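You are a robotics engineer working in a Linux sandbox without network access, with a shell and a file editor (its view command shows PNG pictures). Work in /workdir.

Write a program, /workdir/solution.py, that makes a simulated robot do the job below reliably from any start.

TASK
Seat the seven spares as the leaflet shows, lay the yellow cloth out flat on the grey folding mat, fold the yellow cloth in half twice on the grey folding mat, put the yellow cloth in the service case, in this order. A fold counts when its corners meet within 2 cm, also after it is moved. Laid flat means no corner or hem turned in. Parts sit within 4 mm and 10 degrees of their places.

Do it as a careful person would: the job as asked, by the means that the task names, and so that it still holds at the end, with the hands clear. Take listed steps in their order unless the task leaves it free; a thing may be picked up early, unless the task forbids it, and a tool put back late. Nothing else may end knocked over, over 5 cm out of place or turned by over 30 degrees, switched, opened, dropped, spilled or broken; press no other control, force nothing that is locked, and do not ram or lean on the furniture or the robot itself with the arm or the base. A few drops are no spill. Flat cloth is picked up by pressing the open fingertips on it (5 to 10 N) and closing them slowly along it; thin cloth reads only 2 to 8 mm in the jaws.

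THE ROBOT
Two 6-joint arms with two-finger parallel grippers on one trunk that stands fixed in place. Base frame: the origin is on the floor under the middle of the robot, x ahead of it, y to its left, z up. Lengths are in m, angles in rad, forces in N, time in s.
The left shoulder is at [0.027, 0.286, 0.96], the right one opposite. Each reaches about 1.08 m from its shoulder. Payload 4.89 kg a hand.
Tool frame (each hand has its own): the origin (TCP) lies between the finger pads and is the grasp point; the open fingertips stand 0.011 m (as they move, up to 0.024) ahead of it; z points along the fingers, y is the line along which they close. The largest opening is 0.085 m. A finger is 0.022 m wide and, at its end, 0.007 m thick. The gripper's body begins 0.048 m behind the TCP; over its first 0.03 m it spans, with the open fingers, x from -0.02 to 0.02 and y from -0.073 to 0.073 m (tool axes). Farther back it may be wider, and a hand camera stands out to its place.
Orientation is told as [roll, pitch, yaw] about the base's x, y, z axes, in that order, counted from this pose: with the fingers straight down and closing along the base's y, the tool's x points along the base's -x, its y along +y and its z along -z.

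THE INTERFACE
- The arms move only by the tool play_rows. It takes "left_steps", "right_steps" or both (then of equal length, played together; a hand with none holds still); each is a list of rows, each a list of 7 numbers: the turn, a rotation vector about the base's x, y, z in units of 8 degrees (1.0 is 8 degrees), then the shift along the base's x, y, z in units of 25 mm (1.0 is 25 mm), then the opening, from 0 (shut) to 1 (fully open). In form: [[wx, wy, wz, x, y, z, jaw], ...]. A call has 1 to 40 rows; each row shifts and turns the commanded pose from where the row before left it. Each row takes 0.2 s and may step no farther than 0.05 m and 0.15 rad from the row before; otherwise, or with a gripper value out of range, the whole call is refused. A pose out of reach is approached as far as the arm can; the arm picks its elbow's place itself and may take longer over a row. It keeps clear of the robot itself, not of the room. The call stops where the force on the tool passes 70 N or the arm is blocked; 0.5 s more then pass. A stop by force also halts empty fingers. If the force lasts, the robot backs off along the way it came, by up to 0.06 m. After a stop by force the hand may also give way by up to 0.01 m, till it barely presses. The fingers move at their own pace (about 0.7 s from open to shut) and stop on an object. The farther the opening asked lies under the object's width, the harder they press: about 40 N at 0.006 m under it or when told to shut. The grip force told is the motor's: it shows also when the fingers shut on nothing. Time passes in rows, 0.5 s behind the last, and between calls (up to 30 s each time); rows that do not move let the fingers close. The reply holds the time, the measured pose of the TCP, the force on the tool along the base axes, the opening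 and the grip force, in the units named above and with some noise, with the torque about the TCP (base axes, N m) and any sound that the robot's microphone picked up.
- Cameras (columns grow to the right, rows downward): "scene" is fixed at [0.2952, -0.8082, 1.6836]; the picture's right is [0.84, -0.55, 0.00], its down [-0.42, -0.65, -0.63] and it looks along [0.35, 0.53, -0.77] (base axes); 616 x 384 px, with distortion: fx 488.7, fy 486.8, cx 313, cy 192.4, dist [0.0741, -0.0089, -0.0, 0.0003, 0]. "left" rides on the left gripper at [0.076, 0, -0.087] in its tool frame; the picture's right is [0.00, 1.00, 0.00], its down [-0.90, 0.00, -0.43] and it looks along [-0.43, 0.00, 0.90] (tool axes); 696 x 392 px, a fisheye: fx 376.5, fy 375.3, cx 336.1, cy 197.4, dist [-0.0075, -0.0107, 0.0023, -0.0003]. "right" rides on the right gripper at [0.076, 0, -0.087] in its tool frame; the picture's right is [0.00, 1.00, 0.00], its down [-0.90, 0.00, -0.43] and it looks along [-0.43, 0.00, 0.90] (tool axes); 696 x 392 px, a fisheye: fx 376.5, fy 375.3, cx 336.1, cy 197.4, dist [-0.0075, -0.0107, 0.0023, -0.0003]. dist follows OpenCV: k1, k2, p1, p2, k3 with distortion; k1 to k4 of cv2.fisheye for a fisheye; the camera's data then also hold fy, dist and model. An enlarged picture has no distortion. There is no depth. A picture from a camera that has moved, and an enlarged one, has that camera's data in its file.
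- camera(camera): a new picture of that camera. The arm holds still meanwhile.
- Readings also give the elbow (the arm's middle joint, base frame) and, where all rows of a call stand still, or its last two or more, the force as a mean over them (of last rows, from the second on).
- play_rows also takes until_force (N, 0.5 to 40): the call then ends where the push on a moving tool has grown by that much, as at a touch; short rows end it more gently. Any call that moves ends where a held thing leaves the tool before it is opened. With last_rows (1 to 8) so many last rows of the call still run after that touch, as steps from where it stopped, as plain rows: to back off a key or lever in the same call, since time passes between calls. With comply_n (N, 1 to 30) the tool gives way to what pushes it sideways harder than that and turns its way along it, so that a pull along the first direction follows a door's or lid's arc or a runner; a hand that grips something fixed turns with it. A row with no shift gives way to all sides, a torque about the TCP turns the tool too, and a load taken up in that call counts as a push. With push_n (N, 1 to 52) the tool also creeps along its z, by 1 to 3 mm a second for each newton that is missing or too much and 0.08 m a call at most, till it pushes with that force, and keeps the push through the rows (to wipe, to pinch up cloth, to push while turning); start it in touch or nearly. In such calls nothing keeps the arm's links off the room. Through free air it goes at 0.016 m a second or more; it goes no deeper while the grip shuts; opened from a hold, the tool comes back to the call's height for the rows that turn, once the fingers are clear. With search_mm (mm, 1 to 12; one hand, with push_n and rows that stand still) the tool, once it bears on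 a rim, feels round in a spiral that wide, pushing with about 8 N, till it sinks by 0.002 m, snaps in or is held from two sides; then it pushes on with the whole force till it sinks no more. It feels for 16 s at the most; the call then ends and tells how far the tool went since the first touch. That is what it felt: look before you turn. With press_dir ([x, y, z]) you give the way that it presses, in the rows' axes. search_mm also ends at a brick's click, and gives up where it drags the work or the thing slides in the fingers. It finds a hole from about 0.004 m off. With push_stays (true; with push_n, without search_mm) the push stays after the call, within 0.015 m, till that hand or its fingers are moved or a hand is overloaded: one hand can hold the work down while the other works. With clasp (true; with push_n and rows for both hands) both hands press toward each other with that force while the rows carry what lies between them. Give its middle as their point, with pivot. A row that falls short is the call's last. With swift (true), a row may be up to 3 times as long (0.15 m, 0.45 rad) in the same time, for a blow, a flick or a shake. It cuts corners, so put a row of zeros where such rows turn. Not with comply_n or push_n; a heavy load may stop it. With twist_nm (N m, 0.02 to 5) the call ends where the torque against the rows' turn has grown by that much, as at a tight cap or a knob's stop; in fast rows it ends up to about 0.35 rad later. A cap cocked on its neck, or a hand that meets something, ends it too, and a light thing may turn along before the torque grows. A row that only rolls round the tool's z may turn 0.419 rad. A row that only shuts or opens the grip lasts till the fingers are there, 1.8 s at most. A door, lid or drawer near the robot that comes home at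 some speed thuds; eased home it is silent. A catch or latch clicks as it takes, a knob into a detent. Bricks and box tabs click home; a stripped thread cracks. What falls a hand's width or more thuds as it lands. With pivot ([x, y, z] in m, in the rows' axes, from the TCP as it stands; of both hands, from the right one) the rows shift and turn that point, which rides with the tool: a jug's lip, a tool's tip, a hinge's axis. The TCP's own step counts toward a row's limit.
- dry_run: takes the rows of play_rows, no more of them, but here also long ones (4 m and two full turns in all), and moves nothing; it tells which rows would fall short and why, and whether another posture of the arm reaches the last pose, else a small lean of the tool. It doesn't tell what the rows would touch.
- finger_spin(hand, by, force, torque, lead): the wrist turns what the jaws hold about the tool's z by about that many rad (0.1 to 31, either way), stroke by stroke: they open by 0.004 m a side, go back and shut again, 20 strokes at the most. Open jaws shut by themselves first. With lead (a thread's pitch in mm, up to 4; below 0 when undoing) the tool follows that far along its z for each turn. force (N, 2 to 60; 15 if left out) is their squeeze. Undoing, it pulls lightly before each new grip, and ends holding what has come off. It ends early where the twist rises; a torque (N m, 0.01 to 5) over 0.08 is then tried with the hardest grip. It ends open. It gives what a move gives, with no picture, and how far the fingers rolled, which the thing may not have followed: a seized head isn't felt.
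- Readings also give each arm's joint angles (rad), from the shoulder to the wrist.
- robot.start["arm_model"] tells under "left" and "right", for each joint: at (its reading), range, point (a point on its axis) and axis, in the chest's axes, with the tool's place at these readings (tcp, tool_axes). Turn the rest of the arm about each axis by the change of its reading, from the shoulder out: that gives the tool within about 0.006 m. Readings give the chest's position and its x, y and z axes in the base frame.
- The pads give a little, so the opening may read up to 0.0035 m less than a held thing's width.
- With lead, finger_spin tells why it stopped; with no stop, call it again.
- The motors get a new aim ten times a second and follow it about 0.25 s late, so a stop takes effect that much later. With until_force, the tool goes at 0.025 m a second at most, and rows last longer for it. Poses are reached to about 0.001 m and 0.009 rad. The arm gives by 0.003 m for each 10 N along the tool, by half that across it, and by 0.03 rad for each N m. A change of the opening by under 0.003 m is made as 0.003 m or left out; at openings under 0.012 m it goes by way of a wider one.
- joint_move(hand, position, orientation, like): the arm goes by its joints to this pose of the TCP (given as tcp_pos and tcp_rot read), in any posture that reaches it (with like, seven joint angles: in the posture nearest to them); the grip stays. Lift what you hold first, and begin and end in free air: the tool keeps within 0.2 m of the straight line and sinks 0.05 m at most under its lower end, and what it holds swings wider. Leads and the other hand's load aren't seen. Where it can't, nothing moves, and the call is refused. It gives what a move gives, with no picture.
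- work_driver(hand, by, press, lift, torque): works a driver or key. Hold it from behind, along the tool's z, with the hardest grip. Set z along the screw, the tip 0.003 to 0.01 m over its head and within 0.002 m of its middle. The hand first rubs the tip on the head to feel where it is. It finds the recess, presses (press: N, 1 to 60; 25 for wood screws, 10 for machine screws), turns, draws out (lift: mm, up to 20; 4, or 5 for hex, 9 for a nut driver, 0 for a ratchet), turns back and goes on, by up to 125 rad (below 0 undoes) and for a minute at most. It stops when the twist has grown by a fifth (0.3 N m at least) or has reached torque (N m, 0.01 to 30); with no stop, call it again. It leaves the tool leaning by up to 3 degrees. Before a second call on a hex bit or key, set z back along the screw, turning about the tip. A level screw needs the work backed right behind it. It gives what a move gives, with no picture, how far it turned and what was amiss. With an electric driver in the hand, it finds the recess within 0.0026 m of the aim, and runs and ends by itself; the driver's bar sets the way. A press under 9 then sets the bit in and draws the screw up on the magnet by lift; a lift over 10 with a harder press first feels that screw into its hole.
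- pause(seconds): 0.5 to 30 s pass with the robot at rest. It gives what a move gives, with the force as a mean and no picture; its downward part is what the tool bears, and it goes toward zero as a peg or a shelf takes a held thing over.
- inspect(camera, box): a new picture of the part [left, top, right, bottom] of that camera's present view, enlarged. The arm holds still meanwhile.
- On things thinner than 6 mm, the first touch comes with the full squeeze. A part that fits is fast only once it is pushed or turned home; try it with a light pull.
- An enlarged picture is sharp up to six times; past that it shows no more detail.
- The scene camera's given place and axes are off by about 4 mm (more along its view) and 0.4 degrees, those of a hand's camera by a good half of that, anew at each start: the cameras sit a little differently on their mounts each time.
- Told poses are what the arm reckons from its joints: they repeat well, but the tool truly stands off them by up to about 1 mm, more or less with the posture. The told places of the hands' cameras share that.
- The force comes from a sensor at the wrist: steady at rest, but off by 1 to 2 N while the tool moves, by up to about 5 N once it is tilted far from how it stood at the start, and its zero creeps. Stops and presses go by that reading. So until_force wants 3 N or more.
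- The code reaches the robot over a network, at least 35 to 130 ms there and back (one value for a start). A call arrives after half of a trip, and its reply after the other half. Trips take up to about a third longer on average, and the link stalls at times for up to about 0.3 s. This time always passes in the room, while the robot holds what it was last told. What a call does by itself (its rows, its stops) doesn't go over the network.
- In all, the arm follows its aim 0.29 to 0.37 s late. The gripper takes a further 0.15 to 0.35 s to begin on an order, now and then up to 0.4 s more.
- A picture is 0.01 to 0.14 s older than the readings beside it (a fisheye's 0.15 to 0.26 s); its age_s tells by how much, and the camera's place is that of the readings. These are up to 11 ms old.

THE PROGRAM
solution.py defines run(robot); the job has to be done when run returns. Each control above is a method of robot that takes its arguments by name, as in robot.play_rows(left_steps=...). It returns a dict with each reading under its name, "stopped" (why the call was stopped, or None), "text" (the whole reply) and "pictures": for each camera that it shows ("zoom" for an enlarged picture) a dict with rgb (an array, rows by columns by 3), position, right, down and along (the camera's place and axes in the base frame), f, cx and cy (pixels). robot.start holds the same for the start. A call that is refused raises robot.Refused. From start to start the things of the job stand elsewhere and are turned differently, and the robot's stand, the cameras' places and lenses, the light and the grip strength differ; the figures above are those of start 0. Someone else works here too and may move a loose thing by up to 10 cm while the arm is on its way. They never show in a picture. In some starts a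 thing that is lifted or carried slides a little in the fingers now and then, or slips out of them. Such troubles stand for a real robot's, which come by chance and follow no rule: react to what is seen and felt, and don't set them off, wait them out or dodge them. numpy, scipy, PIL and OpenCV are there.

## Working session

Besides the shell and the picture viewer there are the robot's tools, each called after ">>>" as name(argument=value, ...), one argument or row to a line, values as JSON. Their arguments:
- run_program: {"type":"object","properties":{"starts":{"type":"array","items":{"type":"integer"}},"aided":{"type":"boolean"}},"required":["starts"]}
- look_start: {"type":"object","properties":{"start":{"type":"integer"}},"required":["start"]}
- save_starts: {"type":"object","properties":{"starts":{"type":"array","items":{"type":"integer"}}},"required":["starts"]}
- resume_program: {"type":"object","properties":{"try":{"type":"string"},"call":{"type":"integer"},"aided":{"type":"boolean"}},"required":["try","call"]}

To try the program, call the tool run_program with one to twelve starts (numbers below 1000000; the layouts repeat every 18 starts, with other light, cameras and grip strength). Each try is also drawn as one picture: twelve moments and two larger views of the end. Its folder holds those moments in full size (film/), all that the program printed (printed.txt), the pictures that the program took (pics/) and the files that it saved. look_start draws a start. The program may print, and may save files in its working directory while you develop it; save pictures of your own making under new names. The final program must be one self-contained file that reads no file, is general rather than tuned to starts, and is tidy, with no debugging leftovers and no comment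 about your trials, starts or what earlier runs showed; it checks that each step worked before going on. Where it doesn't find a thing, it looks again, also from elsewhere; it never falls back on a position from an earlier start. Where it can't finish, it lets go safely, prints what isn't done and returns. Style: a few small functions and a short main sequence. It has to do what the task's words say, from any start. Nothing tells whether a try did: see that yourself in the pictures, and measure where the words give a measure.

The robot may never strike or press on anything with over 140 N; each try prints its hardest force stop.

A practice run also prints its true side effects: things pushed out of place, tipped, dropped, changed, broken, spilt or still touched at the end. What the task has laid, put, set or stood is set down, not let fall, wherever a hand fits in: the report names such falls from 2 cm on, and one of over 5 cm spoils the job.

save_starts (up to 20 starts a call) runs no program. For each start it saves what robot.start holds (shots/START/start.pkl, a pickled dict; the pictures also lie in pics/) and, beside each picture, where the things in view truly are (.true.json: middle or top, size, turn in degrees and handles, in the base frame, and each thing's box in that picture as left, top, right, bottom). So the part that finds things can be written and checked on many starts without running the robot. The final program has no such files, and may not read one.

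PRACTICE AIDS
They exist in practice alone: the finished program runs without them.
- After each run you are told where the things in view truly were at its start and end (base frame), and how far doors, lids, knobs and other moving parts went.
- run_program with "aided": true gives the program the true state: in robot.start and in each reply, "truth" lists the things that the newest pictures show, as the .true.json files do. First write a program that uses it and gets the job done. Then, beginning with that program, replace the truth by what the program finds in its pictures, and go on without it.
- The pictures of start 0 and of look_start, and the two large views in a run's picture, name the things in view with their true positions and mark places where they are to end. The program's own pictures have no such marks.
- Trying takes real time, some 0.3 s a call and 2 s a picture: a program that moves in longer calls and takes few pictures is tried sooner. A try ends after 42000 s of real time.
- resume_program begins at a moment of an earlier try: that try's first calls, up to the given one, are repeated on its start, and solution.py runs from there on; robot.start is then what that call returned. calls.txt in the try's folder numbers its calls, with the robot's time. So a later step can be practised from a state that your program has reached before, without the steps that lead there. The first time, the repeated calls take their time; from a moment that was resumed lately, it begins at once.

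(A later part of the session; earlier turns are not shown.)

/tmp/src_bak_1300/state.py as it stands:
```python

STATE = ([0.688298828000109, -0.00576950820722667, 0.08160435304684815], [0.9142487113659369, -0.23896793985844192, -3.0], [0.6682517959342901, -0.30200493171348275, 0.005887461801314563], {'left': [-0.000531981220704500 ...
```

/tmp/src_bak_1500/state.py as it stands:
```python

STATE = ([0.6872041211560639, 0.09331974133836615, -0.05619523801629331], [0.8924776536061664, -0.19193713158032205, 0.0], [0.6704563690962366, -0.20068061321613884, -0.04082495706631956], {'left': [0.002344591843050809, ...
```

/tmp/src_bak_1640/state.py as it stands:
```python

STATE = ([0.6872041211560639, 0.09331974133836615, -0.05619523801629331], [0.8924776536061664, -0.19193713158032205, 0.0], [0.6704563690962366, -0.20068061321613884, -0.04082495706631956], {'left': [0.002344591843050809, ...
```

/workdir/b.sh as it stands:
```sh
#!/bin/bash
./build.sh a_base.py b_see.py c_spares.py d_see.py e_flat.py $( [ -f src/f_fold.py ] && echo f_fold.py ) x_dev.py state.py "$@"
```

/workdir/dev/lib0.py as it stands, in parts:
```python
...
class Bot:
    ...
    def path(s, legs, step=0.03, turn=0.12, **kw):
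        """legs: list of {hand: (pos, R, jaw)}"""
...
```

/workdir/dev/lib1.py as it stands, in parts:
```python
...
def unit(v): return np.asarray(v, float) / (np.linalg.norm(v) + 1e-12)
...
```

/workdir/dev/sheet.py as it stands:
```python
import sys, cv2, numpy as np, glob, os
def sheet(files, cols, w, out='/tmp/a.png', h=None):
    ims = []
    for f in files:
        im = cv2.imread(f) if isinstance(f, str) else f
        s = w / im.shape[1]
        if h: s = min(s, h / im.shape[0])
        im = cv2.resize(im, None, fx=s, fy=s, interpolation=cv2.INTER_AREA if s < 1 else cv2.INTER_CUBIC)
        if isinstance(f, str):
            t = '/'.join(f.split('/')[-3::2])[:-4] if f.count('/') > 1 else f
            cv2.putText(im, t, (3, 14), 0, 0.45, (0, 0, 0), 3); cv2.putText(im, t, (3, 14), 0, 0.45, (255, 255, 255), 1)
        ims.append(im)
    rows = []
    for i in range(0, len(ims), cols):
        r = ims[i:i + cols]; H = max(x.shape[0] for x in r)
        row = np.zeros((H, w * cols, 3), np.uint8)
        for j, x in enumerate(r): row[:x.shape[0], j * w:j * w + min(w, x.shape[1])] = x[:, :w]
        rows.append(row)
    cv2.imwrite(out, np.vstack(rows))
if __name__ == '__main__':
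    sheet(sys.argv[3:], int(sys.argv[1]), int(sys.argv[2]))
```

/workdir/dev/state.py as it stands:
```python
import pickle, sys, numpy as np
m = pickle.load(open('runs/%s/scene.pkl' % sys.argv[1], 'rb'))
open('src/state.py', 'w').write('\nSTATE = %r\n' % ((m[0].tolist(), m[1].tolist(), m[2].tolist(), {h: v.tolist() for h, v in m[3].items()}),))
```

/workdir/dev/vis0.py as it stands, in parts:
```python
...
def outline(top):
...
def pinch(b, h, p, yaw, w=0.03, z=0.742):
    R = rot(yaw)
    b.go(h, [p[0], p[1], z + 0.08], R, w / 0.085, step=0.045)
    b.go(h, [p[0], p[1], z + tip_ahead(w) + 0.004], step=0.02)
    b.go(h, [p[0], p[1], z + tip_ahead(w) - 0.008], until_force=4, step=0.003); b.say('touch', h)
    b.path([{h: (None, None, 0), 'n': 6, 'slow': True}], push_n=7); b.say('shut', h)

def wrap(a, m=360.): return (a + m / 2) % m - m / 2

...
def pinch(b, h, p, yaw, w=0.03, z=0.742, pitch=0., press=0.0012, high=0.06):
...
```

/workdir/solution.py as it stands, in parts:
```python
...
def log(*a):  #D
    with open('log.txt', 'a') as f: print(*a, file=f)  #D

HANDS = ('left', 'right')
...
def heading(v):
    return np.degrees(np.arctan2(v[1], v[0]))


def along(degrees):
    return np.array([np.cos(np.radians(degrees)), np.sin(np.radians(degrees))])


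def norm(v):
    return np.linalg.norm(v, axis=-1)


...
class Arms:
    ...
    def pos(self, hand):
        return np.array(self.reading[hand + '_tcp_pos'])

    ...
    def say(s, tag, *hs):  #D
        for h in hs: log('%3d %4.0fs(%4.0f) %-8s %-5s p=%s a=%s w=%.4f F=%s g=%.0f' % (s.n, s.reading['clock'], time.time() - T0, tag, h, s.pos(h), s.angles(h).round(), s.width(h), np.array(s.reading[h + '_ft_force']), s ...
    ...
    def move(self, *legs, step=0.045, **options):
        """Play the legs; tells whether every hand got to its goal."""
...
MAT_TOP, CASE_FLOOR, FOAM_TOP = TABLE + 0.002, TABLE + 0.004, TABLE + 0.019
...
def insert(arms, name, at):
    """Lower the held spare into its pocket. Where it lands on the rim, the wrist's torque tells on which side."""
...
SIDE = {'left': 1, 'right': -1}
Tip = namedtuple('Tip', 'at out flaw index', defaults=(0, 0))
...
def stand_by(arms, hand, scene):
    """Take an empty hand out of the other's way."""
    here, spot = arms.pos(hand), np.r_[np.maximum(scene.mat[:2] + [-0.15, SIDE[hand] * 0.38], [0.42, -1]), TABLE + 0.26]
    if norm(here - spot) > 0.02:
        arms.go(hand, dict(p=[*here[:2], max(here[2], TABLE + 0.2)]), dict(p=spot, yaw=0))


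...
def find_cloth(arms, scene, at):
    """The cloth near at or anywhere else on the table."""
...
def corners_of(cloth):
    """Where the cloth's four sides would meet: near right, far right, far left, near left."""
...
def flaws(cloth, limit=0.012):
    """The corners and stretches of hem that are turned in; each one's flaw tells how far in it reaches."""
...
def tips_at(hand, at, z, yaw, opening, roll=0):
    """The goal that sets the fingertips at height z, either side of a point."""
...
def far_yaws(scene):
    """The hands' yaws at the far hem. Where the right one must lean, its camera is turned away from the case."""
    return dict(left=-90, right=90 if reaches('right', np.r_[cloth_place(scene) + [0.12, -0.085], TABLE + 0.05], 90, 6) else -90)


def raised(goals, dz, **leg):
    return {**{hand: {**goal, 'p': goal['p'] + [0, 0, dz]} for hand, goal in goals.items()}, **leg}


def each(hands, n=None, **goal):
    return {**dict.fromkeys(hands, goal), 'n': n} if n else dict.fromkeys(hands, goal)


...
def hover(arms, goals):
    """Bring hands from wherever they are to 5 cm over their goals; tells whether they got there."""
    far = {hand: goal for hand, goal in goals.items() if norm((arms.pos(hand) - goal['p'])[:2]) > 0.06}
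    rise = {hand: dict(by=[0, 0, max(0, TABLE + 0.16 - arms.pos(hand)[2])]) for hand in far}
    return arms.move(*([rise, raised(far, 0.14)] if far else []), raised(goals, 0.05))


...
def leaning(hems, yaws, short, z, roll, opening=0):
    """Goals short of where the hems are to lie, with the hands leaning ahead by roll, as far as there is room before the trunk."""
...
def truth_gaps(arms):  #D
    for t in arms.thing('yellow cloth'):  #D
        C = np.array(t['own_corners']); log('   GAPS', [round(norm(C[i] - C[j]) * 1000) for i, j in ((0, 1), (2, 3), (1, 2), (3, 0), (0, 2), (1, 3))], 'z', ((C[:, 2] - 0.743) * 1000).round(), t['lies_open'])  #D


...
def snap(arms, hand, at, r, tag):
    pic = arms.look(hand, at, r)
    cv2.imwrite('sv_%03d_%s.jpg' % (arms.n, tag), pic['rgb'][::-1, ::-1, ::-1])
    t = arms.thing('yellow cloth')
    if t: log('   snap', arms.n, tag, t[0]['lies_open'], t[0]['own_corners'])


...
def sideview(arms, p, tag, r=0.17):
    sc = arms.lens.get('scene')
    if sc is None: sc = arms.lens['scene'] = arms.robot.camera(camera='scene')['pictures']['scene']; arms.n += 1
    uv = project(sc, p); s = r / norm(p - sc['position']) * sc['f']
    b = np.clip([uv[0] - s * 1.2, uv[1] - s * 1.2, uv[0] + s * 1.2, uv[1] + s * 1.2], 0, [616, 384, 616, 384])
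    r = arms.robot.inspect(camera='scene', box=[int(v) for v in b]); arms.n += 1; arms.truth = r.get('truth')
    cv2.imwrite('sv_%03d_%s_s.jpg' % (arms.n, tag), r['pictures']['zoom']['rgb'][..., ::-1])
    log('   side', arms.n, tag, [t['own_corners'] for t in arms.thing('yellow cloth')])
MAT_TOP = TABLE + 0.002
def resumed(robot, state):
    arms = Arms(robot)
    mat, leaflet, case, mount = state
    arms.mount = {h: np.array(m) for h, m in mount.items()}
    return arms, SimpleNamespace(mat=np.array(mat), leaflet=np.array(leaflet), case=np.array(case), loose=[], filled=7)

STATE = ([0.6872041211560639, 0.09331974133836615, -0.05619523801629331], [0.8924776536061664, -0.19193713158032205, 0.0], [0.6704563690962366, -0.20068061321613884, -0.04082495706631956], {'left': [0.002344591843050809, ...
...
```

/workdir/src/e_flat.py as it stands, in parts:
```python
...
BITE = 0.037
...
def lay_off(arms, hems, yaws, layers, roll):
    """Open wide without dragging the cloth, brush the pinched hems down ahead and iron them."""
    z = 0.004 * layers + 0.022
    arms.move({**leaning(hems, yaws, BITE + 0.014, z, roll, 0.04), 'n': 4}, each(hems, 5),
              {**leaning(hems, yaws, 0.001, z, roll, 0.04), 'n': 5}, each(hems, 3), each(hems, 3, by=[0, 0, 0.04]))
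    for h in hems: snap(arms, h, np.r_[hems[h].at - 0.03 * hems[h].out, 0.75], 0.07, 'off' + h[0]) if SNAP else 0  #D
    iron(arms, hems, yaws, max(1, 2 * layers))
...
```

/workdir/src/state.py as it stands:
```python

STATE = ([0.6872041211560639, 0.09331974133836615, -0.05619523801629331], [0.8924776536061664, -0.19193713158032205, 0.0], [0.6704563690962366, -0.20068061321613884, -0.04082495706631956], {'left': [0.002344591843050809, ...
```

>>> resume_program(
  try="040_start5",
  call=119,
  aided=true,
)

```text
start 5: the program ran to its end; ended at 347 s after 62 calls; force stops 0; side effects: none; picture: runs/047_start5/film.png
truly, at the start (base frame, m): oil bottle middle [0.745, -0.353, 0.782], turned -79.0 degrees; grease pot middle [0.556, -0.467, 0.762], turned -44.0 degrees; filter cartridge middle [0.623, -0.359, 0.764], turned -164.0 degrees; spare relay middle [0.72, -0.419, 0.762], turned -159.0 degrees; shock absorber middle [0.656, -0.448, 0.77], turned -2.0 degrees; suction cup middle [0.812, -0.382, 0.761], turned -62.0 degrees; suction cup middle [0.687, -0.347, 0.761], turned 118.0 degrees; yellow cloth middle [0.692, 0.316, 0.759], its own corners [[0.726, 0.387, 0.741], [0.675, 0.313, 0.742], [0.617, 0.207, 0.743], [0.639, 0.377, 0.745]], 27% lying open; grey folding mat top [0.688, 0.093, 0.742], turned -90.0 degrees; case top [0.611, -0.2, 0.744], turned -90.0 degrees; service case middle [0.67, -0.2, 0.752], turned -90.0 degrees; leaflet middle [0.985, -0.148, 0.873], turned -90.0 degrees
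truly, at the end (base frame, m): oil bottle middle [0.745, -0.353, 0.782], turned -79.0 degrees; grease pot middle [0.556, -0.467, 0.762], turned -44.0 degrees; filter cartridge middle [0.623, -0.359, 0.764], turned -164.0 degrees; spare relay middle [0.72, -0.419, 0.762], turned -159.0 degrees; shock absorber middle [0.656, -0.448, 0.77], turned -2.0 degrees; suction cup middle [0.812, -0.382, 0.761], turned -62.0 degrees; suction cup middle [0.687, -0.347, 0.761], turned 118.0 degrees; yellow cloth middle [0.611, -0.198, 0.748], its own corners [[0.679, -0.15, 0.762], [0.659, -0.128, 0.755], [0.674, -0.132, 0.753], [0.664, -0.135, 0.752]], 26% lying open; grey folding mat top [0.688, 0.093, 0.742], turned -90.0 degrees; case top [0.611, -0.2, 0.744], turned -90.0 degrees; service case middle [0.67, -0.2, 0.752], turned -90.0 degrees; yellow plug middle [0.662, 0.764, 0.747], turned -90.0 degrees
```

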